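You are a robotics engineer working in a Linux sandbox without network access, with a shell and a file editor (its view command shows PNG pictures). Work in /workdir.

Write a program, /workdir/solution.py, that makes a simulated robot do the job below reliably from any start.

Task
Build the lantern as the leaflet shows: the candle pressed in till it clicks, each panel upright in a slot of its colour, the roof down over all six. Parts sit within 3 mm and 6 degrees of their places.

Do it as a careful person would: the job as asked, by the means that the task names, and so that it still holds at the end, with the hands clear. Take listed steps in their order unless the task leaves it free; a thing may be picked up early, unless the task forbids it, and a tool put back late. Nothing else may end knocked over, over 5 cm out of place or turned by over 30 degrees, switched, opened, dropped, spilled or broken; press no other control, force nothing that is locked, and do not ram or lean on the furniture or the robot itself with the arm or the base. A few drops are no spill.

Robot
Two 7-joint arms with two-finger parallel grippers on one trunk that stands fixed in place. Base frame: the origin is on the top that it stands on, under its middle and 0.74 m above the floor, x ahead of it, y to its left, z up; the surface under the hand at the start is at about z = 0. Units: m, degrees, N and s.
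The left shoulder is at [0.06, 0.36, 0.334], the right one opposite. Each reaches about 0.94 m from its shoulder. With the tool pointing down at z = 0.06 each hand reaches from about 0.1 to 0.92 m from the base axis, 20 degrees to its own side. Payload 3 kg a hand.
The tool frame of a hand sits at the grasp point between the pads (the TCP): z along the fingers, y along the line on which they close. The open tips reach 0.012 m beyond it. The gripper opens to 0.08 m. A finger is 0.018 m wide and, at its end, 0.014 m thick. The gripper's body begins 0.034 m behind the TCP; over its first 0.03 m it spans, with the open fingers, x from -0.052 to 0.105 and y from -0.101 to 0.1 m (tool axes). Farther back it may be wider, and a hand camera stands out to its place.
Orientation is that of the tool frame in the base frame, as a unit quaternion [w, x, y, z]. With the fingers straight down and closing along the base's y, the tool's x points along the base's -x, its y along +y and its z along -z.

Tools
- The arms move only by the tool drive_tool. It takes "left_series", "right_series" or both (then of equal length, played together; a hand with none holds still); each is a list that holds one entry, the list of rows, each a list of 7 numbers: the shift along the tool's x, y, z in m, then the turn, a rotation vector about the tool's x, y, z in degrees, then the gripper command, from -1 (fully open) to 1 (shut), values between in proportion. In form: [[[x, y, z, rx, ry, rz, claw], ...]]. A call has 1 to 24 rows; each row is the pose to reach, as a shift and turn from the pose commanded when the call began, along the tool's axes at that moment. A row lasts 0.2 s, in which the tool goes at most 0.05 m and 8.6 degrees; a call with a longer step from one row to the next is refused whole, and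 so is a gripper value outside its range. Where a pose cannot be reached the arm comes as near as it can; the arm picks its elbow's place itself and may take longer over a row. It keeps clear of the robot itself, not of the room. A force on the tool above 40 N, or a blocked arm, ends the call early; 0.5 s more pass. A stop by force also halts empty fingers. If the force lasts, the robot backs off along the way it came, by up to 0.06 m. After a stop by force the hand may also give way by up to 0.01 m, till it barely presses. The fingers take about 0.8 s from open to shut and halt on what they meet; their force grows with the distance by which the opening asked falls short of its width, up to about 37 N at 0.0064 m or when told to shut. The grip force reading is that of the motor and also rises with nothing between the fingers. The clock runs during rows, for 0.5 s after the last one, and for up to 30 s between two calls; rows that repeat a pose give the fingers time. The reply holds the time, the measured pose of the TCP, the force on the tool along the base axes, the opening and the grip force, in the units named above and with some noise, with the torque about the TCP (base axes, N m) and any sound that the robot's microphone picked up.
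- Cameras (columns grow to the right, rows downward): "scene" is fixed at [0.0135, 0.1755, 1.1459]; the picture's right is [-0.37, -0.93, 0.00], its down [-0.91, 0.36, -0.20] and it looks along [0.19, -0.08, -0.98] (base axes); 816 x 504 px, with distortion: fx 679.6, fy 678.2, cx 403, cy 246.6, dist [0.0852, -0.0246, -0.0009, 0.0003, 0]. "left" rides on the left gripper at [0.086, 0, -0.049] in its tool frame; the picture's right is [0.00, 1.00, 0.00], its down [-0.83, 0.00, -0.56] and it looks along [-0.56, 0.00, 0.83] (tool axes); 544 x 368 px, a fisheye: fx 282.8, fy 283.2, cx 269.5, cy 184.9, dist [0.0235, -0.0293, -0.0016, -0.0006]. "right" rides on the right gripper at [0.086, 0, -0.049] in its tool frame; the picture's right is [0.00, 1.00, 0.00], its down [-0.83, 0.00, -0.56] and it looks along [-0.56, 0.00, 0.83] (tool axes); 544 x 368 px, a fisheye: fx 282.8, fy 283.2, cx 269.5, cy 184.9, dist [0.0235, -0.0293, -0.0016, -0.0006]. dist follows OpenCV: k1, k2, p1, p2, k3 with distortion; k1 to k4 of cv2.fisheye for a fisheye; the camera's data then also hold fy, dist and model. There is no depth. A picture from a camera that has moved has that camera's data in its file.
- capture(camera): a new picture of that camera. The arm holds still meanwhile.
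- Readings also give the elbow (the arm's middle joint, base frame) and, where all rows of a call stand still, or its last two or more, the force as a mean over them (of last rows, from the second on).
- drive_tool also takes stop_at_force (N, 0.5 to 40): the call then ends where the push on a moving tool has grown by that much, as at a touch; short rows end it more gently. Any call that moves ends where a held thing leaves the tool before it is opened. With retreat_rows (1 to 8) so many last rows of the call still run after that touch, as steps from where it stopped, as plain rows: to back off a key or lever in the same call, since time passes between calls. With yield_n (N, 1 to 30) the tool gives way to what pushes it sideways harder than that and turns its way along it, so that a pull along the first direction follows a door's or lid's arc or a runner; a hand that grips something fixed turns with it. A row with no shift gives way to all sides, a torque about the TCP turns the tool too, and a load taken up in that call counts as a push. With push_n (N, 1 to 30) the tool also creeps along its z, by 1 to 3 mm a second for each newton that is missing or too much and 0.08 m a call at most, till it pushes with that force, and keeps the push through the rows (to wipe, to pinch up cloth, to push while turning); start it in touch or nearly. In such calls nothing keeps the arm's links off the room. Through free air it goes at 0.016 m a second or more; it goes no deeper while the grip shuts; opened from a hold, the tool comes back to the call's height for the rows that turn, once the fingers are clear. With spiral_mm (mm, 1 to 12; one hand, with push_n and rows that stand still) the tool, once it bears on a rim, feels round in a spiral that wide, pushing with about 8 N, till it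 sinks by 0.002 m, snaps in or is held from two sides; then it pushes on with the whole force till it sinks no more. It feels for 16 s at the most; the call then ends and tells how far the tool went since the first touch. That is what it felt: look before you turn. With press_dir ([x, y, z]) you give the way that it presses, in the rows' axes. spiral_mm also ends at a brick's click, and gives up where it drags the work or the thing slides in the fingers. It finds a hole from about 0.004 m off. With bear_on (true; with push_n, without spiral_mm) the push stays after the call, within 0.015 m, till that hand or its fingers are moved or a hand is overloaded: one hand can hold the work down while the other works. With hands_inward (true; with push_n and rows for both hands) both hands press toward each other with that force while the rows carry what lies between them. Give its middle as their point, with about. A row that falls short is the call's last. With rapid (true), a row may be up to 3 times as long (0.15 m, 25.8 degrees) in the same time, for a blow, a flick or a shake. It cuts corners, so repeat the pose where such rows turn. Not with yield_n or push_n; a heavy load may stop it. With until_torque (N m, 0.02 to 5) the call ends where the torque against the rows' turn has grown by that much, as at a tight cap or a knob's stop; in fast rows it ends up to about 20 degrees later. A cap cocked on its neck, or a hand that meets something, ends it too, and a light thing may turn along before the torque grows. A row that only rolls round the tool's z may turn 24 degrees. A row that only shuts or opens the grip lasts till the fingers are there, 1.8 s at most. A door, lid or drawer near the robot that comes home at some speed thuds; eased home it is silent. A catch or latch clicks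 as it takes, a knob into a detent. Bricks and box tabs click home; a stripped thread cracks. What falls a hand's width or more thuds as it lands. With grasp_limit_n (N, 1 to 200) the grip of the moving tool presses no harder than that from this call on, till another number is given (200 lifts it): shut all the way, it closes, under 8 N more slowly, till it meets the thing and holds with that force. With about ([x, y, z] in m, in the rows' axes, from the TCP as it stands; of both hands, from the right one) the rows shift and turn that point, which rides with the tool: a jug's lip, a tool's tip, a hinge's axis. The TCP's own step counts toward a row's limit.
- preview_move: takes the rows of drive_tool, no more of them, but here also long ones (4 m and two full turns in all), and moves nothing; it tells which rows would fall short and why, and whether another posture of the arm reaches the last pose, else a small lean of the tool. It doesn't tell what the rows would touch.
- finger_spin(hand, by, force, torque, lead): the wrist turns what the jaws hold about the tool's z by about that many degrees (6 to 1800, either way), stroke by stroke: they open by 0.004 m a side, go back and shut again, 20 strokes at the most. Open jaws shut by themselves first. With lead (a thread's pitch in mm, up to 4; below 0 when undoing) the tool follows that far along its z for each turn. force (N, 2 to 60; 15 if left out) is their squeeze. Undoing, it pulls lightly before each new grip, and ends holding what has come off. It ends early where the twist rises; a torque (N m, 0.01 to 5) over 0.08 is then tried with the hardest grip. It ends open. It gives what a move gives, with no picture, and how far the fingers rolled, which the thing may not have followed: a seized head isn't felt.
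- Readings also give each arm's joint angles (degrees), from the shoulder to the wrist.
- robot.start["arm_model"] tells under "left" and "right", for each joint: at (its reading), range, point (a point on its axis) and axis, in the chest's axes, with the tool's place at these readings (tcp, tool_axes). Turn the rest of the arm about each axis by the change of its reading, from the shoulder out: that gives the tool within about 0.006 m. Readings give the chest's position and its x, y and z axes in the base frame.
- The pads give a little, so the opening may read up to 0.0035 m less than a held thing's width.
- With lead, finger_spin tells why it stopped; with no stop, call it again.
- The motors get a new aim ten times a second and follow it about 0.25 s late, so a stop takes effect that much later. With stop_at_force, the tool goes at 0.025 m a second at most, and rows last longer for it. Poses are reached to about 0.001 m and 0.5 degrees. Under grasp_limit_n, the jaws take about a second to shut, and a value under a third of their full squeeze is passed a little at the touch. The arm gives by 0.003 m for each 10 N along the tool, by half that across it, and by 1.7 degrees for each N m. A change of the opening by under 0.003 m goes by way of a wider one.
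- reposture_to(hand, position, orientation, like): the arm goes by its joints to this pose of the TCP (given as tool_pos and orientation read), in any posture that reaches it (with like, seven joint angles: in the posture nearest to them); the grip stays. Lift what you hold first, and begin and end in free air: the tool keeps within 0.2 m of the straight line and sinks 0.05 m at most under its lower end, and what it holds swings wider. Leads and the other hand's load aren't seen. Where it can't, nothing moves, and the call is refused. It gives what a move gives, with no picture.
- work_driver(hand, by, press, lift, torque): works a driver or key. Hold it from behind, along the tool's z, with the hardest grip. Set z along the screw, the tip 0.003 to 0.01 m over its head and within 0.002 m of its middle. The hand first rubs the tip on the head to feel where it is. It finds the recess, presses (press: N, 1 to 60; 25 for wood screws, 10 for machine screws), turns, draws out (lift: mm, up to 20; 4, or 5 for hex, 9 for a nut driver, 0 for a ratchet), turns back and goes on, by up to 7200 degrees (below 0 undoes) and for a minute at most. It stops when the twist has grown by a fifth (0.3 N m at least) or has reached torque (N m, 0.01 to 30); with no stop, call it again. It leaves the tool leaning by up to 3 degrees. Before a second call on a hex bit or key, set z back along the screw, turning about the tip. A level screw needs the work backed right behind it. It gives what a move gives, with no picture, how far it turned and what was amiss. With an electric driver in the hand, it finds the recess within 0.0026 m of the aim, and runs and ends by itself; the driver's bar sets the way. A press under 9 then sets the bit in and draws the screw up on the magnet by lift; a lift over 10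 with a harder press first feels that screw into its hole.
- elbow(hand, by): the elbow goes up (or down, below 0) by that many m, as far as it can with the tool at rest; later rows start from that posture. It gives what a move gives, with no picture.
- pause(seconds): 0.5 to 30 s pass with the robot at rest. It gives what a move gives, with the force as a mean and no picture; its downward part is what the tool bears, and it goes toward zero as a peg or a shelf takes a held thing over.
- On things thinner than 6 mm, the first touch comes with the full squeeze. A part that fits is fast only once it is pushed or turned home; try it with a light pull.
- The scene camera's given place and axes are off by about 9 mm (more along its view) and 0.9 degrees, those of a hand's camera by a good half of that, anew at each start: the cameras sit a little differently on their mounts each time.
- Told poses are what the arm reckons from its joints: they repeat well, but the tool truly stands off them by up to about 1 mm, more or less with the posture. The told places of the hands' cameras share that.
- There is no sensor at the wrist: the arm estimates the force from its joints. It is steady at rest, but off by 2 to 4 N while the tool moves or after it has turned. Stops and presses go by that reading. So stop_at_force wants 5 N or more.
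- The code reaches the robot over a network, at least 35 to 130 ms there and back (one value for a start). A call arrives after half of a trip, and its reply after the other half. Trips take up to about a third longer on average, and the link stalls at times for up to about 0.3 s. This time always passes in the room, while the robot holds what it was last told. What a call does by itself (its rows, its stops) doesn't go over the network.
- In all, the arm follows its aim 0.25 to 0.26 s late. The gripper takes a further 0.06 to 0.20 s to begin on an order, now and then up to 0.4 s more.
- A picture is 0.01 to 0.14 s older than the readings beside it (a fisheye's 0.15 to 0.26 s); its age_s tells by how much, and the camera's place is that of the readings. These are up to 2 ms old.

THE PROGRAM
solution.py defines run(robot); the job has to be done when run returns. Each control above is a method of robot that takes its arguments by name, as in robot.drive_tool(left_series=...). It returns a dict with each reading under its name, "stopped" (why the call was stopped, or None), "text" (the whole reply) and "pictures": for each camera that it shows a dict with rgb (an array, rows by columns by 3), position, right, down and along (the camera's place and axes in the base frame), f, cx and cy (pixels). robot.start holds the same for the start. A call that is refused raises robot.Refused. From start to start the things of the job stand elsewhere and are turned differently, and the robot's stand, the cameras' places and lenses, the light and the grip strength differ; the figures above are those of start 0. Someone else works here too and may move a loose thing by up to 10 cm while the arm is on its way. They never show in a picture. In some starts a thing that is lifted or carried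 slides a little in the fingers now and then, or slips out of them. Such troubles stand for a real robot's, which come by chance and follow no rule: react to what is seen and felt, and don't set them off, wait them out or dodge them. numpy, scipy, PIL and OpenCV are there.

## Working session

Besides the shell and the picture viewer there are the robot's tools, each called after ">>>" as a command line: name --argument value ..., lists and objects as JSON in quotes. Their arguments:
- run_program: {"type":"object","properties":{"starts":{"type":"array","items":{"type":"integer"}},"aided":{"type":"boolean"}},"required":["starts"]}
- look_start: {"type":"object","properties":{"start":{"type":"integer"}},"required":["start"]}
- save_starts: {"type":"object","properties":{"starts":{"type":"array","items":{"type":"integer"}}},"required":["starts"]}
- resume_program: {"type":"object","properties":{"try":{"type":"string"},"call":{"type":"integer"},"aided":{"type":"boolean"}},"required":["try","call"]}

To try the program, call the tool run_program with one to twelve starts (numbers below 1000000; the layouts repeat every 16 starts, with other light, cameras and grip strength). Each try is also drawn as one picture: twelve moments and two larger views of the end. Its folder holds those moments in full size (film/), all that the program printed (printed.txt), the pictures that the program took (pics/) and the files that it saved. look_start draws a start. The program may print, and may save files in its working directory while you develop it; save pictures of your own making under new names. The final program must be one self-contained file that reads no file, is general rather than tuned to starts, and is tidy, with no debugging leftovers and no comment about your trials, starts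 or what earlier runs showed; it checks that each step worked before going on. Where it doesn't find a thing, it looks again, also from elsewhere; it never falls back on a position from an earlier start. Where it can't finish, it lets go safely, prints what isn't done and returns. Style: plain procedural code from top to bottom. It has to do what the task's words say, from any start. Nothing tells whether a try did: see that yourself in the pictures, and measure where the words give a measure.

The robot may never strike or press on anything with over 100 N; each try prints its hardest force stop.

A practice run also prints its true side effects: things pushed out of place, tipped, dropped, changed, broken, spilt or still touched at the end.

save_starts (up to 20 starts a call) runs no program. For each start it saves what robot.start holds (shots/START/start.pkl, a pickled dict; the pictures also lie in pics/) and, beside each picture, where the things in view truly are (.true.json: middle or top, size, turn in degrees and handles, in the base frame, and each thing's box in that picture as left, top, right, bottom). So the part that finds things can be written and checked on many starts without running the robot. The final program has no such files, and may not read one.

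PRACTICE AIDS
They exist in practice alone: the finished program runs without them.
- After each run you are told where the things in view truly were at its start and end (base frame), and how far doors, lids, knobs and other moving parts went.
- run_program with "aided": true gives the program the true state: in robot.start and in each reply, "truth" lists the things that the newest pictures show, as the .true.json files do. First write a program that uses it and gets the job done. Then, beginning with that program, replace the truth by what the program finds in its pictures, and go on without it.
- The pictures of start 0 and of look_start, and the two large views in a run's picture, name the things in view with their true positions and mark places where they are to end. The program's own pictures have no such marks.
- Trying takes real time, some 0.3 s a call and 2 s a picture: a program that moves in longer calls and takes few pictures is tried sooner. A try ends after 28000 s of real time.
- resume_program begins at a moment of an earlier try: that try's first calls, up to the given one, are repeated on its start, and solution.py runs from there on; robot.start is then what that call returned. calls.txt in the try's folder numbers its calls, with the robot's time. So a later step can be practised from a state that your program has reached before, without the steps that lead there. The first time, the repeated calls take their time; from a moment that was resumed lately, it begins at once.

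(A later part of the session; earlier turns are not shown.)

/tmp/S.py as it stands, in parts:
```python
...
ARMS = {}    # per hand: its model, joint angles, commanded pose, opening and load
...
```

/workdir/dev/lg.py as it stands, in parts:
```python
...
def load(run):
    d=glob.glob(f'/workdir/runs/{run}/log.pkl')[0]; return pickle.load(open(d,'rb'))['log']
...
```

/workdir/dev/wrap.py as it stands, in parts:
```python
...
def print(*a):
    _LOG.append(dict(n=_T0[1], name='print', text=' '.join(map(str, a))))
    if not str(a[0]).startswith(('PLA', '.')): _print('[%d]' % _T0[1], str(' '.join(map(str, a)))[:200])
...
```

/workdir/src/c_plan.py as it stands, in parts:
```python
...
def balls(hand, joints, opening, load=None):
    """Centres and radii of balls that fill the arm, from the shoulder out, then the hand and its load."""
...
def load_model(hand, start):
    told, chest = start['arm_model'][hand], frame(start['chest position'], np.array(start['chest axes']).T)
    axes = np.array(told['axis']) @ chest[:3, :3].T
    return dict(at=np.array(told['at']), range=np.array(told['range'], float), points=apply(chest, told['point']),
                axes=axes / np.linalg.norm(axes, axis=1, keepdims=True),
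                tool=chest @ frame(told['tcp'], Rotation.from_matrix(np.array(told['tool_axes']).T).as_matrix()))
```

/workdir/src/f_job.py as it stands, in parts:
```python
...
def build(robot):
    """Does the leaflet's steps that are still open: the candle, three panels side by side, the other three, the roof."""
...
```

View /workdir/runs/016_start1/film.png

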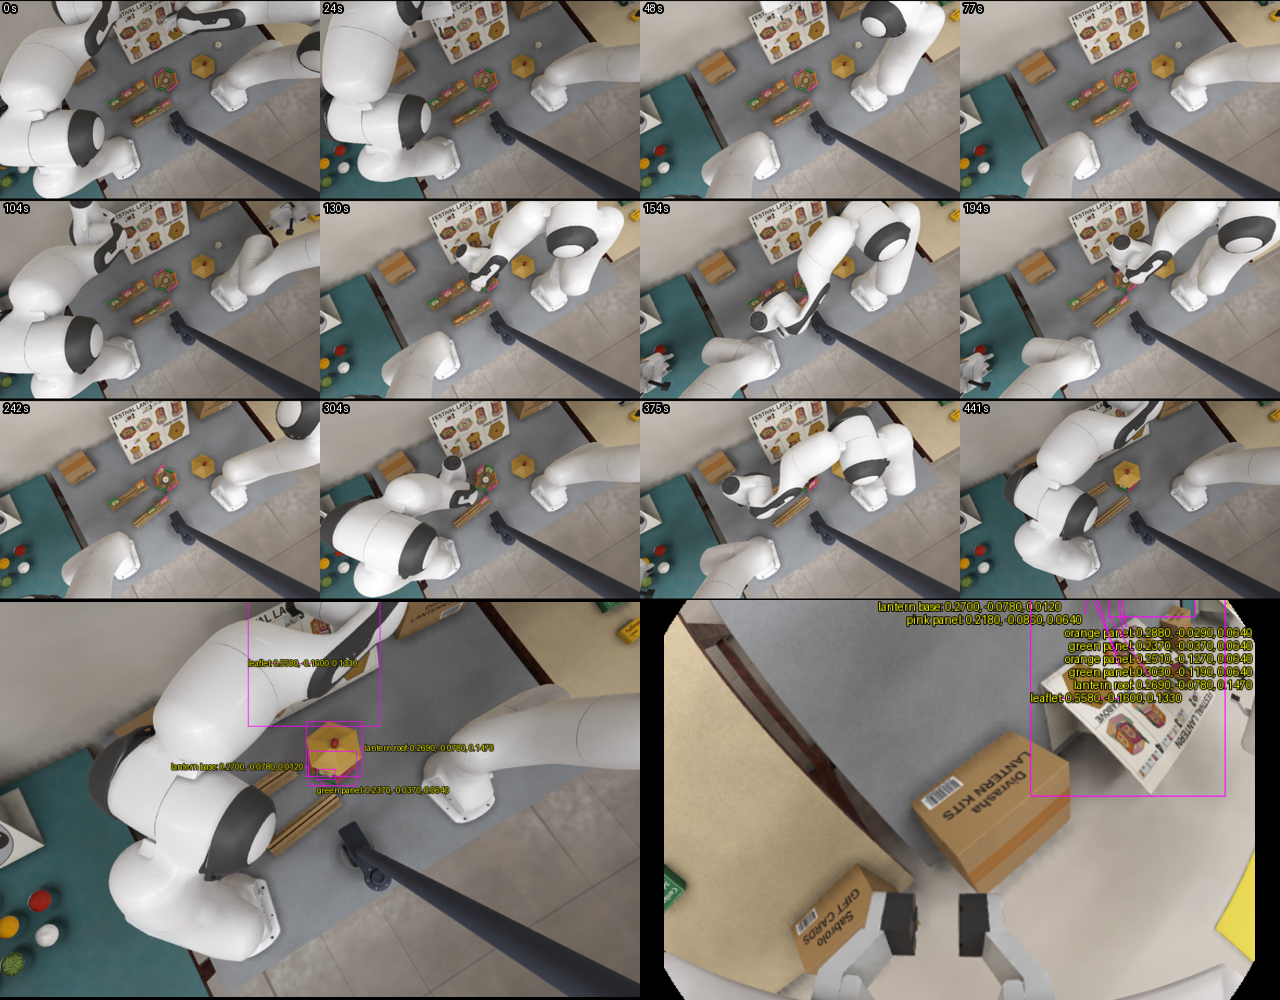

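```bash
cd /workdir/dev; cat > d6.py <<'E'
from lg import *
S=build()
for run in ('016_start1','016_start5','016_start4','016_start6','016_start7','016_start10'):
  D=pickle.load(open(f'/workdir/runs/{run}/log.pkl','rb'))
  for h in S.HANDS: S.ARMS[h]=dict(model=S.load_model(h,D['start']))
  far=0
  for e in D['log']:
    if e['name']=='reposture_to' and 'reply' in e:
        h=e['args']['hand']; r=e['reply']; c,rad=S.balls(h,np.array(r[h+'_joint angles']),.08); x=c[0,:,0]+rad
        if r['stopped']: print(run,e['n'],h,x.max().round(3),x.argmax(),c[0,x.argmax()].round(3))
        else: far=max(far,x.max())
  print(run,'farthest free',round(far,3))
E
python d6.py; grep -E "^---|carton|leaflet" ../truth16.txt | awk '/^---/{printf "\n%s ",$2;next}{gsub(/[\[\],]/," "); for(i=1;i<=NF;i++) if($i ~ /^-?0\./){printf "%s(%s %s) ",$1,$i,$(i+1); break}}'; python lg.py 016_start5 44 56 | cut -c1-220;  python lg.py 016_start6 36 43 | cut -c1-220; python lg.py 016_start10 46 51 | cut -c1-220
```

```text
016_start1 8 left 0.691 45 [0.641 0.11  0.538]
016_start1 10 left 0.704 45 [0.654 0.096 0.537]
016_start1 12 left 0.704 45 [0.654 0.102 0.539]
016_start1 25 right 0.689 45 [ 0.639 -0.11   0.54 ]
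016_start1 27 right 0.701 45 [ 0.651 -0.097  0.541]
016_start1 29 right 0.689 45 [ 0.639 -0.104  0.541]
016_start1 farthest free 0.696
016_start5 8 left 0.691 45 [0.641 0.111 0.538]
016_start5 10 left 0.691 45 [0.641 0.099 0.539]
016_start5 12 left 0.691 45 [0.641 0.106 0.539]
016_start5 23 right 0.701 45 [ 0.651 -0.113  0.541]
016_start5 24 right 0.701 45 [ 0.651 -0.103  0.543]
016_start5 26 right 0.69 45 [ 0.64  -0.097  0.541]
016_start5 farthest free 0.695
016_start4 farthest free 0.711
016_start6 farthest free 0.71
016_start7 farthest free 0.71
016_start10 farthest free 0.71

0 candle(0.64 0.485) leaflet(0.603 0.053) 
1 candle(0.59 0.335) lantern(0.58 -0.595) leaflet(0.558 -0.16) 
2 candle(0.64 0.485) leaflet(0.555 0.096) 
3 candle(0.64 0.335) lantern(0.63 -0.595) leaflet(0.596 -0.15) 
4 candle(0.64 0.485) leaflet(0.59 -0.001) 
5 candle(0.59 0.335) lantern(0.58 -0.595) leaflet(0.556 -0.207) 
6 candle(0.64 0.335) lantern(0.63 -0.595) leaflet(0.598 -0.039) 
7 candle(0.64 0.285) lantern(0.63 -0.645) leaflet(0.594 -0.156) 
8 candle(0.59 0.335) leaflet(0.537 -0.054) 
9 candle(0.64 0.435) lantern(0.63 -0.495) leaflet(0.571 -0.136) 
10 candle(0.64 0.435) lantern(0.63 -0.495) leaflet(0.546 0.005) 
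11 candle(0.64 0.385) lantern(0.63 -0.545) leaflet(0.578 -0.078) 
12 candle(0.64 0.335) lantern(0.63 -0.595) leaflet(0.598 -0.211) 
13 candle(0.64 0.335) leaflet(0.604 -0.217) 
14 candle(0.64 0.335) lantern(0.63 -0.595) leaflet(0.599 -0.165) 
15 candle(0.59 0.285) lantern(0.58 -0.645) leaflet(0.554 -0.218) 44 repos r [0.218, -0.7133, 0.1208] F [0.4, 0.0, 0.0] op 0.08 t 80.4  hardest press of base, trunk or arm so far: 63 N | stops so far: 6, the hardest at 40 N
45 repos l [0.3025, -0.2022, 0.124] F [-0.6, 0.6, 1.7] op 0.08 t 84.2  hardest press of base, trunk or arm so far: 63 N | stops so far: 6, the hardest at 40 N
46 repos l [0.3173, -0.2053, 0.1369] F [1.3, 0.0, 1.2] op 0.08 t 87.8  hardest press of base, trunk or arm so far: 63 N | stops so far: 6, the hardest at 40 N
47 capture left
47    fit ['base'] [ 293.9 -192.2   -0. ] 93.1 d [-0.   1.2 -0. ] [0.  0.  0.5] [0.68 0.68 0.52 0.64 0.71 0.7 ]
47    fit ['base'] [ 294.6 -192.2   -0. ] 92.7 d [ 0.  -0.7  0. ] [-0.  -0.  -0.4] [0.65 0.7  0.69 0.65 0.66 0.83]
47    fit ['roof'] [ 290.3 -430.2    0. ] 0.4 d [  0.3 -10.2   0. ] [-0.   0.   0.4] [0.   0.99 0.98 1.   0.98 0.99]
47    fit ['holder'] [367.   95.9   0. ] 75.8 d [4.4 6.4 0. ] [-0.   0.   0.8] [0.52 0.51 0.52 0.51 0.49 0.31]
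47    fit ['holder'] [139.2 137.3  -0. ] 69.0 d [ 6.2  9.7 -0. ] [ 0.  0. -0.] [0.5  0.53 0.4  0.57 0.64 0.6 ]
47    fit ['candle'] [  82.3 -163.5    0. ] -0.6 d [-5.7  0.5  0. ] [-0.   0.  -0.6] [0.57 0.43 0.76 0.53 0.66 0.79]
47    fit ['green'] [141.2 136.2   6. ] 69.0 d [ 0.6 -1.1  0. ] [-0.5 -0.  -3. ] [0.41 0.53 0.46 0.42 0.75 0.68]
47    fit ['green'] [390.7 179.8   6. ] 75.8 d [-0.1 -0.7 -0. ] [-0.1 -0.  -5.2] [0.3  0.18 0.56 0.   0.51 0.76]
47    fit ['pink'] [109.6  56.4   6. ] 69.6 d [ 2.2  1.1 -0. ] [ 0.2  0.  -2.4] [0.49 0.43 0.18 0.55 0.64 0.78]
47    fit ['pink'] [369.1  95.9   6. ] 76.0 d [ 2.2 -0.5  0. ] [-0.3 -0.   4. ] [0.51 0.23 0.95 0.22 0.75 0.77]
47    fit ['orange'] [171.3 216.9   6. ] 68.8 d [ 2.6  1.6 -0. ] [ 0.  -0.1 -3.2] [0.7  0.64 0.28 0.81 0.99 0.75]
47    fit ['orange'] [347.3  12.2   6. ] 75.1 d [ 0.6 -1.2  0. ] [-0.4 -0.1  3.1] [0.2  0.7  0.93 0.76 0.92 0.97]
47    >> PLAN candle [ 0.082 -0.164] left 2.1
48 drive l [0.3173, -0.2053, 0.1369] F [1.4, -0.1, 1.3] op 0.0561 t 92.9  hardest press of base, trunk or arm so far: 63 N | stops so far: 6, the hardest at 40 N
49 repos l [0.0821, -0.1631, 0.1676] F [-0.7, -0.3, 1.9] op 0.0561 t 95.2  hardest press of base, trunk or arm so far: 63 N | stops so far: 6, the hardest at 40 N
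50 drive l [0.0823, -0.1637, 0.112] F [0.5, 0.0, 3.2] op 0.0561 t 96.1  left hand out of reach, approached as far as the arm can: row 2 (row 2: the arm would meet the robot's body; short by 0.011 m and 0.0 degrees) | har
50    >> the left hand did not get through (out of reach)
51 drive l [0.0821, -0.1641, 0.3496] F [-1.1, 0.0, 2.9] op 0.0561 t 98.1  hardest press of base, trunk or arm so far: 63 N | stops so far: 6, the hardest at 40 N
52 drive r [0.2195, -0.7138, 0.35] F [-0.1, 0.5, 1.2] op 0.08 t 100.1  hardest press of base, trunk or arm so far: 63 N | stops so far: 6, the hardest at 40 N
53 drive l [0.082, -0.1642, 0.3496] F [-1.3, 0.1, 2.6] op 0.08 t 101.1  hardest press of base, trunk or arm so far: 63 N | stops so far: 6, the hardest at 40 N
54 repos r [0.3814, -0.7383, 0.3537] F [-2.5, 0.0, -0.5] op 0.08 t 102.8  hardest press of base, trunk or arm so far: 63 N | stops so far: 6, the hardest at 40 N
55 reposture_to REFUSED it found no way there; nothing moved
55    >> the right arm refused to move: it found no way there; nothing moved
56 repos l [0.4264, 0.101, 0.3439] F [0.3, 0.6, 0.4] op 0.08 t 104.9  hardest press of base, trunk or arm so far: 63 N | stops so far: 6, the hardest at 40 N
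36 repos l [0.358, -0.162, 0.1364] F [-0.7, 2.5, 2.3] op 0.0799 t 64.0  
37 capture left
37    fit ['base'] [ 334.6 -149.4    0. ] 50.0 d [-1.  -0.1 -0. ] [-0. -0.  0.] [0.71 0.68 0.66 0.54 0.69 0.84]
37    fit ['base'] [ 334.8 -149.1    0. ] 50.1 d [0.4 0.1 0. ] [-0. -0.  0.] [0.5  0.71 0.83 0.69 0.68 0.77]
37    fit ['roof'] [ 404.7 -538.3    0. ] 46.9 d [-4.1  3.3  0. ] [-0.   0.   4.9] [0.   0.97 0.97 1.   0.95 0.97]
37    fit ['holder'] [382.8 110.5  -0. ] 89.6 d [-9.5  5.2 -0. ] [ 0.  -0.  -0.4] [0.62 0.48 0.43 0.52 0.47 0.44]
37    fit ['holder'] [256.9 117.6  -0. ] 115.5 d [-4.4  1.  -0. ] [0.  0.  1.5] [0.59 0.54 0.48 0.52 0.45 0.54]
37    fit ['candle'] [ 162.4 -175.9    0. ] 15.0 d [ 2.4 -3.9  0. ] [-0.  0. 15.] [0.72 0.74 0.92 0.66 0.63 0.79]
37    fit ['green'] [255.9 116.5   6. ] 115.3 d [-7.6  1.7  0. ] [ 0.1 -0.  -1.7] [0.46 0.45 0.93 0.04 0.29 0.71]
37    fit ['green'] [382.8 196.3   5.9] 89.5 d [-7.7 -0.8 -0.1] [ 0.3  0.  -0.5] [0.46 0.7  0.84 0.   0.45 0.75]
37    fit ['pink'] [381.5 110.1   6.1] 90.0 d [-5.9 -1.5  0.1] [ 0.4  0.  -0. ] [0.48 0.79 0.95 0.   0.62 0.79]
37    fit ['pink'] [291.3  38.4   6.1] 115.0 d [-4.7  3.1  0.1] [ 1.  -0.1 -2. ] [0.26 0.4  0.8  0.45 0.52 0.95]
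37    fit ['orange'] [218.3 194.1   6.1] 115.4 d [-7.2  3.3  0.1] [ 0.4  0.  -1.6] [0.75 0.74 0.77 0.   0.62 0.71]
37    fit ['orange'] [381.6  24.2   6.1] 90.6 d [-5.8  0.4  0.1] [0.2 0.1 0.6] [0.63 0.82 0.99 0.74 0.83 0.97]
37    >> PLAN candle [ 0.162 -0.176] left 0.5
38 drive l [0.358, -0.162, 0.1364] F [0.5, 2.5, 2.5] op 0.0561 t 69.5  
39 repos l [0.1623, -0.1759, 0.1659] F [0.3, 2.2, 1.8] op 0.0561 t 72.0  
40 drive l [0.1621, -0.1759, 0.0657] F [-1.8, 1.3, 2.4] op 0.0561 t 73.6  
41 capture left
41    fit ['candle'] [ 161.8 -175.1    0. ] -36.0 d [-0.4  0.9  0. ] [  0.  -0. -51.] [0.46]
42 drive l [0.162, -0.1751, 0.0549] F [-0.8, 1.5, 2.4] op 0.0561 t 75.7  left hand out of reach, approached as far as the arm can: row 7 (row 7: the arm would meet the robot's body; short by 0.002 m and 7.0 degrees)
42    >> the left hand did not get through (out of reach)
43 drive l [0.1607, -0.1756, 0.3507] F [1.2, 1.9, 1.2] op 0.0561 t 78.1  
46 repos r [0.2723, 0.3736, 0.2466] F [0.2, -3.1, 0.1] op 0.0238 t 89.0  
47 drive r [0.2723, 0.3739, 0.1528] F [-0.5, -2.0, 0.8] op 0.0238 t 90.7  
48 capture right
48    fit ['orange'] [246.3 365.7   6.1] 107.1 d [-0.7 -1.2  0. ] [ 0.1 -0.   0.5] [0.71]
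49 drive r [0.2462, 0.3665, 0.1373] F [0.1, -2.1, 1.6] op 0.0238 t 92.5  
50 drive r [0.2466, 0.366, 0.1161] F [-0.1, 0.0, 1.1] op 0.0238 t 94.1  right hand out of reach, approached as far as the arm can: row 5 (row 5: the arm would meet the robot's body; short by 0.004 m and 0.0 degrees)
50    >> the right hand did not get through (out of reach)
51 drive l [0.2112, 0.7705, 0.3503] F [-2.8, 2.2, 1.6] op 0.08 t 96.0  
```

```bash
cd /workdir; ls; ls src dev; wc -l src/*.py; cat src/a_head.py src/b_see.py
```

```text
__pycache__
dev
pics
plotlay.py
runs
shots
solution.py
src
start0
truth16.txt
view
dev:
cal005.pkl
d1.py
d2.py
d3.py
d4.py
d5.py
d6.py
dbg.py
e1.py
e2.py
e3.py
e4.py
f1.py
f2.py
f3.py
g1.py
g2.py
g3.py
g4.py
kin.py
lay.py
lg.py
lib.py
mem.sh
mk.sh
mock.py
mont.py
pics.py
reach.py
res.py
s1.py
vis.py
wrap.py
x1.py
x2.py
x3.py
xlib.py

src:
a_head.py
b_see.py
c_plan.py
d_move.py
e_find.py
f_job.py
  142 src/a_head.py
  232 src/b_see.py
  178 src/c_plan.py
  100 src/d_move.py
  137 src/e_find.py
  229 src/f_job.py
 1018 total
"""Builds the lantern: presses the candle in, stands the six panels in their slots and puts the roof on.

Everything is found with the two hand cameras, by laying models of the parts over the pictures.
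Poses are 4 x 4 matrices in the base frame; lengths are in m, angles in degrees.
"""
import cv2
import numpy as np
from scipy.optimize import least_squares
from scipy.sparse.csgraph import shortest_path
from scipy.spatial import ConvexHull
from scipy.spatial.transform import Rotation

HANDS = ('left', 'right')
OTHER = {'left': 'right', 'right': 'left'}
SIDE = {'left': 1, 'right': -1}
COLOURS = ('green', 'pink', 'orange')
ARMS = {}    # per hand: its model, joint angles, commanded pose, opening and load
MOUNT = {}   # per hand: how far its camera sits off the told place
THINGS = []  # what is known to be on the table


class Trouble(Exception):
    """A step did not work."""


# ---------------------------------------------------------------- poses

def frame(position=(0, 0, 0), rotation=np.eye(3)):
    pose = np.eye(4)
    pose[:3, :3], pose[:3, 3] = rotation, position
    return pose


def shift(x=0.0, y=0.0, z=0.0):
    return frame((x, y, z))


def turn(axes, degrees):
    return frame(rotation=Rotation.from_euler(axes, degrees, degrees=True).as_matrix())


def nudge(step):
    return frame(step[:3], Rotation.from_rotvec(step[3:]).as_matrix())


def inverse(pose):
    return np.linalg.inv(pose)


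def apply(pose, points):
    return np.asarray(points) @ pose[:3, :3].T + pose[:3, 3]


def distance(a, b):
    return np.linalg.norm(a[:3, 3] - b[:3, 3])


def angle(a, b):
    return np.degrees(Rotation.from_matrix(a[:3, :3].T @ b[:3, :3]).magnitude())


def yaw_of(pose):
    return np.degrees(np.arctan2(pose[1, 0], pose[0, 0]))


def downward(yaw, tilt=0.0):
    """The tool pointing down. At yaw 0 its camera is on the robot's side; at tilt 34 that looks straight down."""
    return turn('z', yaw) @ turn('y', 180 + tilt)


# ---------------------------------------------------------------- shapes

def solid(corners, colour=None, spacing=0.003):
    """A convex body: its faces, and points along its edges with the two faces that meet there."""
    corners = np.array(corners, float)
    hull = ConvexHull(corners)
    normals, edges = hull.equations[:, :3], []
    for face, (simplex, neighbours) in enumerate(zip(hull.simplices, hull.neighbors)):
        for k, neighbour in enumerate(neighbours):
            if neighbour > face and normals[face] @ normals[neighbour] < 0.9999:
                a, b = corners[np.delete(simplex, k)]
                length = np.linalg.norm(b - a)
                for t in np.linspace(0, 1, max(3 if colour in COLOURS else 1, int(length / spacing)) + 2)[1:-1]:
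                    edges.append([a + t * (b - a), (b - a) / length, normals[face], normals[neighbour]])
    return dict(colour=colour, corners=corners, planes=np.unique(hull.equations.round(7), axis=0), edges=np.array(edges))


def ring(radius, z, sides, phase=0.0):
    angles = (np.arange(sides) + phase) * 2 * np.pi / sides
    return [[radius * np.cos(a), radius * np.sin(a), z] for a in angles]


def hexagon(apothem, z):
    return ring(apothem / np.cos(np.pi / 6), z, 6)


def box(low, high, colour=None, spacing=0.003):
    return solid([[x, y, z] for x in (low[0], high[0]) for y in (low[1], high[1]) for z in (low[2], high[2])], colour, spacing)


def post(x, y, radius, top):
    return solid(apply(shift(x, y), ring(radius, -0.1, 10) + ring(radius, top, 10)), spacing=1)


# Each part's frame lies in the middle of its underside. A panel goes by the name of its colour.
RIM_PROFILE = [(0.0658, 0.006), (0.0658, 0.023), (0.0558, 0.023), (0.0542, 0.02), (0.0542, 0.006)]
SHAPES = {
    'base': [solid([hexagon(a, z)[j % 6] for a, z in RIM_PROFILE for j in (k, k + 1)], COLOURS[k % 3]) for k in range(6)]
    + [solid(hexagon(0.0502, 0) + hexagon(0.0502, 0.02) + hexagon(0.0486, 0.023))],
    'candle': [solid(ring(0.019, 0, 32) + ring(0.019, 0.019, 32), 'white', 0.005),
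               solid(ring(0.002, 0.019, 12) + ring(0.005, 0.025, 12) + [[0, 0, 0.039]])],
    'roof': [solid(hexagon(0.069, 0.0105) + hexagon(0.012, 0.039), 'yellow'),
             solid(ring(0.011, 0.036, 24) + ring(0.011, 0.058, 24) + [[0, 0, 0.068]], 'red', 0.004)],
    'holder': [box((-0.125, -0.028, 0), (0.125, 0.028, 0.006), 'wood', 0.006),
               box((-0.125, -0.0122, 0.006), (0.125, 0.0122, 0.023), 'wood', 0.006)],
    'leaflet': [solid([[x, y, z] for y in (-0.21, 0.21) for x, z in ((0, 0), (0.134, 0.265), (0.14, 0.265), (0.19, 0))], 'white', 0.015)],
    **{colour: [box((-0.027, -0.00175, 0), (0.027, 0.00175, 0.115), colour)] for colour in COLOURS}}
FINGER = [solid([[s * x, y, z] for s in (-1, 1) for x, y, z in
                 ((0.01, 0, 0.013), (0.01, 0.015, 0.013), (0.012, 0, -0.012), (0.012, 0.018, -0.008))], spacing=1),
          solid([[s * 0.013, y, z] for s in (-1, 1) for y, z in ((0.003, -0.01), (0.021, -0.001), (0.046, -0.032), (0.003, -0.04))], spacing=1)]
FLOOR = 0.006
SLOTS = [turn('z', 30 + 60 * k) @ shift(0.0522, 0, FLOOR) @ turn('z', 90) for k in range(6)]
MAST = [post(0, 0, 0.055, 0.085), post(0, 0, 0.02, 1.3), box((-0.11, -0.035, 0), (0.09, 0.035, 0.12), spacing=1)]
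FEET = [solid(apply(shift(0.06, y), ring(0.076, 0, 12) + ring(0.064, 0.145, 12) + [[x, s * 0.098, 0] for x in (-0.155, -0.03) for s in (-1, 1)]),
              spacing=1) for y in (-0.36, 0.36)]
FIXTURES = MAST + FEET + [box((0.72, -2, -1), (2, 2, 2), spacing=9)]


def add_thing(kind, pose, shape=None):
    shape = shape or SHAPES[kind]
    hull = solid(np.vstack([part['corners'] for part in shape]), spacing=1)
    THINGS.append(dict(kind=kind, pose=pose, shape=shape, hull=hull, seat=None))
    return THINGS[-1]


def things(*kinds):
    return [thing for thing in THINGS if thing['kind'] in kinds]


def all_but(*left_out):
    return [thing for thing in THINGS if not any(thing is other for other in left_out)]


# ---------------------------------------------------------------- seeing

# Hue, half width of the hue band, least and most saturation.
PAINT = {'pink': (328, 22, 0.38, 1.05), 'green': (135, 35, 0.33, 1.05), 'orange': (26, 11, 0.66, 1.05),
         'yellow': (43, 9, 0.42, 1.05), 'red': (0, 12, 0.5, 1.05), 'wood': (33, 12, 0.22, 0.62)}
# How far a fit may move a part along three axes, and about them in radians.
ON_TABLE = np.array([0.05, 0.05, 1e-5, 1e-5, 1e-5, 1.0])


def balanced(rgb):
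    """The picture with its colour cast and exposure taken out, so that the table is a middle grey."""
    image = cv2.GaussianBlur(np.asarray(rgb, np.float32), (0, 0), 0.6)
    pixels = image[::4, ::4].reshape(-1, 3)
    pixels = pixels[(pixels.min(1) > 45) & (pixels.max(1) < 235)]
    gain = np.ones(3, np.float32)
    for spread in (0.3, 0.15, 0.1):
        tinted = pixels * gain
        grey = tinted[np.ptp(tinted, axis=1) < spread * tinted.max(1)]
        if len(grey) > 100:
            gain *= 128 / np.percentile(grey.mean(1), 40) / np.median(grey / grey.mean(1, keepdims=True), axis=0)
            pixels = pixels[np.ptp(tinted, axis=1) < 0.5 * tinted.max(1)]
    return image * gain


def make_view(hand, picture, tool, opening):
    axes = Rotation.from_matrix(np.array([picture[k] for k in ('right', 'down', 'along')]).T).as_matrix()
    fingers = [(FINGER, tool @ turn('z', side) @ shift(y=opening / 2)) for side in (0, 180)]
    return dict(picture, hand=hand, told=frame(picture['position'], axes), image=balanced(picture['rgb']), fingers=fingers)


def eye(view):
    return view['told'] @ nudge(MOUNT[view['hand']])


def lens(view, points):
    """The pixels of points that are given in the fisheye camera's own axes."""
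    k, off_axis = view['dist'], np.hypot(points[..., 0], points[..., 1]) + 1e-9
    theta = np.arctan2(off_axis, points[..., 2])
    square = np.minimum(theta, 1.2) ** 2
    scale = theta * (1 + square * (k[0] + square * (k[1] + square * (k[2] + square * k[3])))) / off_axis
    return points[..., :2] * scale[..., None] * [view['f'], view['fy']] + [view['cx'], view['cy']]


def project(view, points):
    return lens(view, apply(inverse(eye(view)), points))


def sample(image, pixels):
    pixels = np.ascontiguousarray(pixels, np.float32)
    return cv2.remap(image, pixels[..., 0], pixels[..., 1], cv2.INTER_LINEAR)


def in_picture(view, pixels):
    size = np.array(view['image'].shape[1::-1])
    inside = ((pixels > 3) & (pixels < size - 4)).all(-1)
    return inside & (np.linalg.norm(pixels - [view['cx'], view['cy']], axis=-1) < 1.02 * view['f'])


def ramp(x):
    return np.clip(0.5 + x, 0, 1)


def likeness(rgb, colour):
    """How much, from 0 to 1, each pixel looks like a colour."""
    hsv = cv2.cvtColor(np.asarray(rgb, np.float32).reshape(1, -1, 3), cv2.COLOR_RGB2HSV).reshape(rgb.shape)
    hue, saturation, value = hsv[..., 0], hsv[..., 1], hsv[..., 2]
    if colour == 'white':
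        return ramp((0.3 - saturation) / 0.1) * ramp((value - 70) / 20)
    if colour == 'bright':
        return ramp((0.3 - saturation) / 0.1) * ramp((value - 165) / 30)
    middle, width, least, most = PAINT[colour]
    off = np.abs((hue - middle + 180) % 360 - 180)
    return ramp((width - off) / 6) * ramp((saturation - least) / 0.1) * ramp((most - saturation) / 0.1) * ramp((value - 35) / 20)


def hidden(points, origin, bodies):
    """Which points lie behind one of the bodies (shape, pose) as seen from the origin."""
    behind = np.zeros(len(points), bool)
    for shape, pose in bodies:
        local, source = apply(inverse(pose), points), apply(inverse(pose), origin)
        for part in shape:
            normals, offsets = part['planes'][:, :3], part['planes'][:, 3] + 0.0003
            a, b = local @ normals.T + offsets, source @ normals.T + offsets
            crossing = a / np.where(a == b, 1e-12, a - b)
            enter = np.where(a > 0, np.where(b > 0, 2, crossing), 0).max(1)
            behind |= enter < np.where((a <= 0) & (b > 0), crossing, 1).min(1)
    return behind


def outline(view, shape, pose, others):
    """The visible points on the outlines of a shape's coloured bodies, their pixels, outward normals there and colours."""
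    to_camera = inverse(eye(view)) @ pose
    painted = [part for part in shape if part['colour']]
    points, along, left, right = np.vstack([part['edges'] for part in painted]).transpose(1, 0, 2)
    colours = np.concatenate([[part['colour']] * len(part['edges']) for part in painted])
    rays = inverse(to_camera)[:3, 3] - points
    pixels, ahead, aside = (lens(view, apply(to_camera, points + 1e-4 * step)) for step in (0, along, left + right))
    normals = (ahead - pixels)[:, ::-1] * [1, -1]
    normals *= (np.sign(((aside - pixels) * normals).sum(1)) / (np.linalg.norm(normals, axis=1) + 1e-12))[:, None]
    seen = (((rays * left).sum(1) > 0) != ((rays * right).sum(1) > 0)) & in_picture(view, pixels)
    seen[seen] = ~hidden(apply(pose, points[seen]), eye(view)[:3, 3], [(shape, pose), *others, *view['fingers']])
    return points[seen], pixels[seen], normals[seen], colours[seen]


def find_edges(view, pixels, normals, colours, reach):
    """How many pixels along each normal the picture shows an edge of that colour, and whether it shows one."""
    steps = np.arange(-reach - 2, reach + 2.01, 0.5)
    lines = pixels[:, None] + steps[None, :, None] * normals[:, None]
    rgb = sum(sample(view['image'], lines + k * normals[:, None, ::-1] * [1, -1]) for k in (-1, 0, 1)) / 3
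    like = np.zeros(rgb.shape[:2])
    for colour in set(colours):
        like[colours == colour] = likeness(rgb[colours == colour], colour)
    darker_outside = rgb[:, :-8].sum(2) > rgb[:, 8:].sum(2)
    match = like[:, :-8] * np.where((colours == 'white')[:, None], darker_outside, 1.1 - like[:, 8:])
    steps, slope = steps[4:-4], np.linalg.norm(rgb[:, 5:-3] - rgb[:, 3:-5], axis=2)
    peak = np.pad((slope[:, 1:-1] >= slope[:, :-2]) & (slope[:, 1:-1] > slope[:, 2:]), ((0, 0), (1, 1)))
    best = (peak * match * np.minimum(slope, 25) * np.exp(-(steps / reach) ** 2)).argmax(1).clip(1, len(steps) - 2)
    rows = np.arange(len(best))
    before, top, after = (slope[rows, best + k] for k in (-1, 0, 1))
    found = peak[rows, best] & (match[rows, best] > 0.3) & (top > 6)
    return steps[best] + 0.25 * (before - after) / np.minimum(before - 2 * top + after, -1e-6), found


def fit(views, shape, pose, others=(), freedom=ON_TABLE, pivot=None, reaches=(8, 5, 3, 2, 2), calibrate=None):
    """Moves a shape till its outline lies on the pictures' edges; with calibrate, that hand's camera moves too.

    It moves along the pivot's axes, else its own. Returns its pose and, per view, the share of the outline that met an edge."""
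    pivot = pose if pivot is None else pivot
    moved = lambda state: pivot @ nudge(state[:6]) @ inverse(pivot) @ pose
    spread = np.r_[freedom, [0.005] * 3 + [0.01] * 3] if calibrate else freedom
    state = np.r_[np.zeros(6), MOUNT[calibrate]] if calibrate else np.zeros(6)
    others = [(thing['shape'], thing['pose']) for thing in others]

    def misfits(state, matches):
        mounts = {**MOUNT, calibrate: state[6:]}
        return [((lens(view, apply(inverse(view['told'] @ nudge(mounts[view['hand']])) @ moved(state), points)) - pixels)
                 * normals).sum(1) for view, (points, pixels, normals) in zip(views, matches)]

    for reach in reaches:
        matches, totals = [], []
        for view in views:
            points, pixels, normals, colours = outline(view, shape, moved(state), others)
            offsets, found = find_edges(view, pixels, normals, colours, reach) if len(points) else np.zeros((2, 0), bool)
            matches.append((points[found], (pixels + offsets[:, None] * normals)[found], normals[found]))
            totals.append(max(len(points), 15))
        error = np.concatenate(misfits(state, matches))
        slopes = np.stack([(np.concatenate(misfits(state + 1e-5 * e, matches)) - error) / 1e-5 for e in np.eye(len(state))], 1)
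        step = np.zeros(len(state))
        for scale in np.geomspace(reach, max(0.5, reach / 5), 5):
            weighted = slopes.T / (1 + ((error + slopes @ step) / scale) ** 2) ** 2
            step = -np.linalg.solve(weighted @ slopes + np.diag(spread ** -2.0), weighted @ error + state / spread ** 2)
        state = state + step
        if calibrate:
            MOUNT[calibrate] = state[6:]
    return moved(state), np.array([(np.abs(e) < 1.2).sum() for e in misfits(state, matches)]) / totals


# ---------------------------------------------------------------- searching the table

CELL = 0.002
TABLE = (0.0, 0.72, -0.74, 0.64)


def marks(points, colour, weight):
    return [(*point, colour, weight / len(points)) for point in points]


def grid(xs, ys, zs):
    return [[x, y, z] for x in xs for y in ys for z in zs]


# Points of each part that show a colour, or with a weight below 0 must not show it; then the turns to try.
MARKS = {
    'base': (sum((marks(apply(turn('z', 30 + 60 * k), grid([0.06], (-0.022, 0, 0.022), [0.023])), COLOURS[k % 3], 1 / 6) for k in range(6)), []),
             range(0, 180, 6)),
    'roof': (marks(ring(0.035, 0.028, 6) + ring(0.07, 0.014, 6), 'yellow', 0.75) + marks([[0, 0, 0.058]], 'red', 0.25)
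             + marks(ring(0.079, 0.014, 6, 0.5), 'yellow', -0.6), range(0, 60, 6)),
    'candle': (marks(ring(0.013, 0.019, 8), 'bright', 0.75) + marks([[0, 0, 0.028]], 'yellow', 0.25)
               + marks(ring(0.036, 0.008, 10), 'bright', -1), [0]),
    'holder': (marks(grid(np.linspace(-0.115, 0.115, 8), (-0.02, 0.02), [0.008]), 'wood', 1)
               + marks(grid(np.linspace(-0.11, 0.11, 5), (-0.045, 0.045), [0.008]) + grid((-0.14, 0.14), (-0.015, 0.015), [0.008]), 'wood', -1),
               range(0, 180, 3)),
    'leaflet': (marks([[0.506 * z, y, z] for z in (0.008, 0.058, 0.114) for y in np.linspace(-0.204, 0.204, 9)], 'bright', 1)
                + marks(grid([-0.014], np.linspace(-0.2, 0.2, 9), [0.008]) + grid([0.005], (-0.225, 0.225), [0.008]) * 3, 'bright', -1),
                range(-30, 31, 2)),
    **{colour: (marks(grid((-0.02, -0.007, 0.007, 0.02), [0], [0.114]) + grid((-0.024, 0.024), [0], (0.04, 0.058, 0.08, 0.1)), colour, 1)
                + marks(grid((-0.038, 0.038), [0], (0.08, 0.114)) + grid((-0.015, 0.015), [0], [0.135]), colour, -0.6), range(0, 180, 9))
       for colour in COLOURS}}


def from_above(views, colour, z, area):
    """A map of the area at one height: how much each cell has the colour, as a mean over the views that show it."""
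    x, y = np.meshgrid(np.arange(*area[:2], CELL), np.arange(*area[2:], CELL), indexing='ij')
    total, count = np.zeros((2, *x.shape), np.float32)
    for view in views:
        if (z, area) not in view:
            pixels = project(view, np.stack([x, y, np.full_like(x, z)], -1))
            view[z, area] = pixels.astype(np.float32), in_picture(view, pixels) & ~on_fingers(view, pixels)
        pixels, shown = view[z, area]
        total += shown * cv2.dilate(sample(likeness(view['image'], colour), pixels), np.ones((3, 3), np.uint8))
        count += shown
    return total / np.maximum(count, 1)


def on_fingers(view, pixels):
    mask = np.zeros(view['image'].shape[:2], np.uint8)
    for shape, pose in view['fingers']:
        for part in shape:
            cv2.fillConvexPoly(mask, cv2.convexHull(project(view, apply(pose, part['corners'])).astype(np.int32)), 1)
    return sample(mask, pixels) > 0


def search(views, kind, area, count):
    """The poses in the area at which the views show most of a part's marks, best first, each with its score."""
    points, yaws = MARKS[kind]
    border = round(0.26 / CELL)
    maps = {key: np.pad(from_above(views, *key, area), border) for key in {(colour, z) for _, _, z, colour, _ in points}}
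    rows, columns = np.array(next(iter(maps.values())).shape) - 2 * border
    scores = np.zeros((len(yaws), rows, columns), np.float32)
    for score, yaw in zip(scores, yaws):
        cells = np.round(apply(turn('z', yaw), [point[:3] for point in points]) / CELL).astype(int) + border
        for (i, j, _), (_, _, z, colour, weight) in zip(cells, points):
            score += weight * maps[colour, z][i:i + rows, j:j + columns]
        score[:] = cv2.GaussianBlur(score, (0, 0), 1)
    found = []
    for _ in range(count):
        k, i, j = np.unravel_index(scores.argmax(), scores.shape)
        found.append((shift(area[0] + i * CELL, area[2] + j * CELL) @ turn('z', yaws[k]), scores[k, i, j]))
        scores[:, max(i - 20, 0):i + 21, max(j - 20, 0):j + 21] = -1
    return found
```

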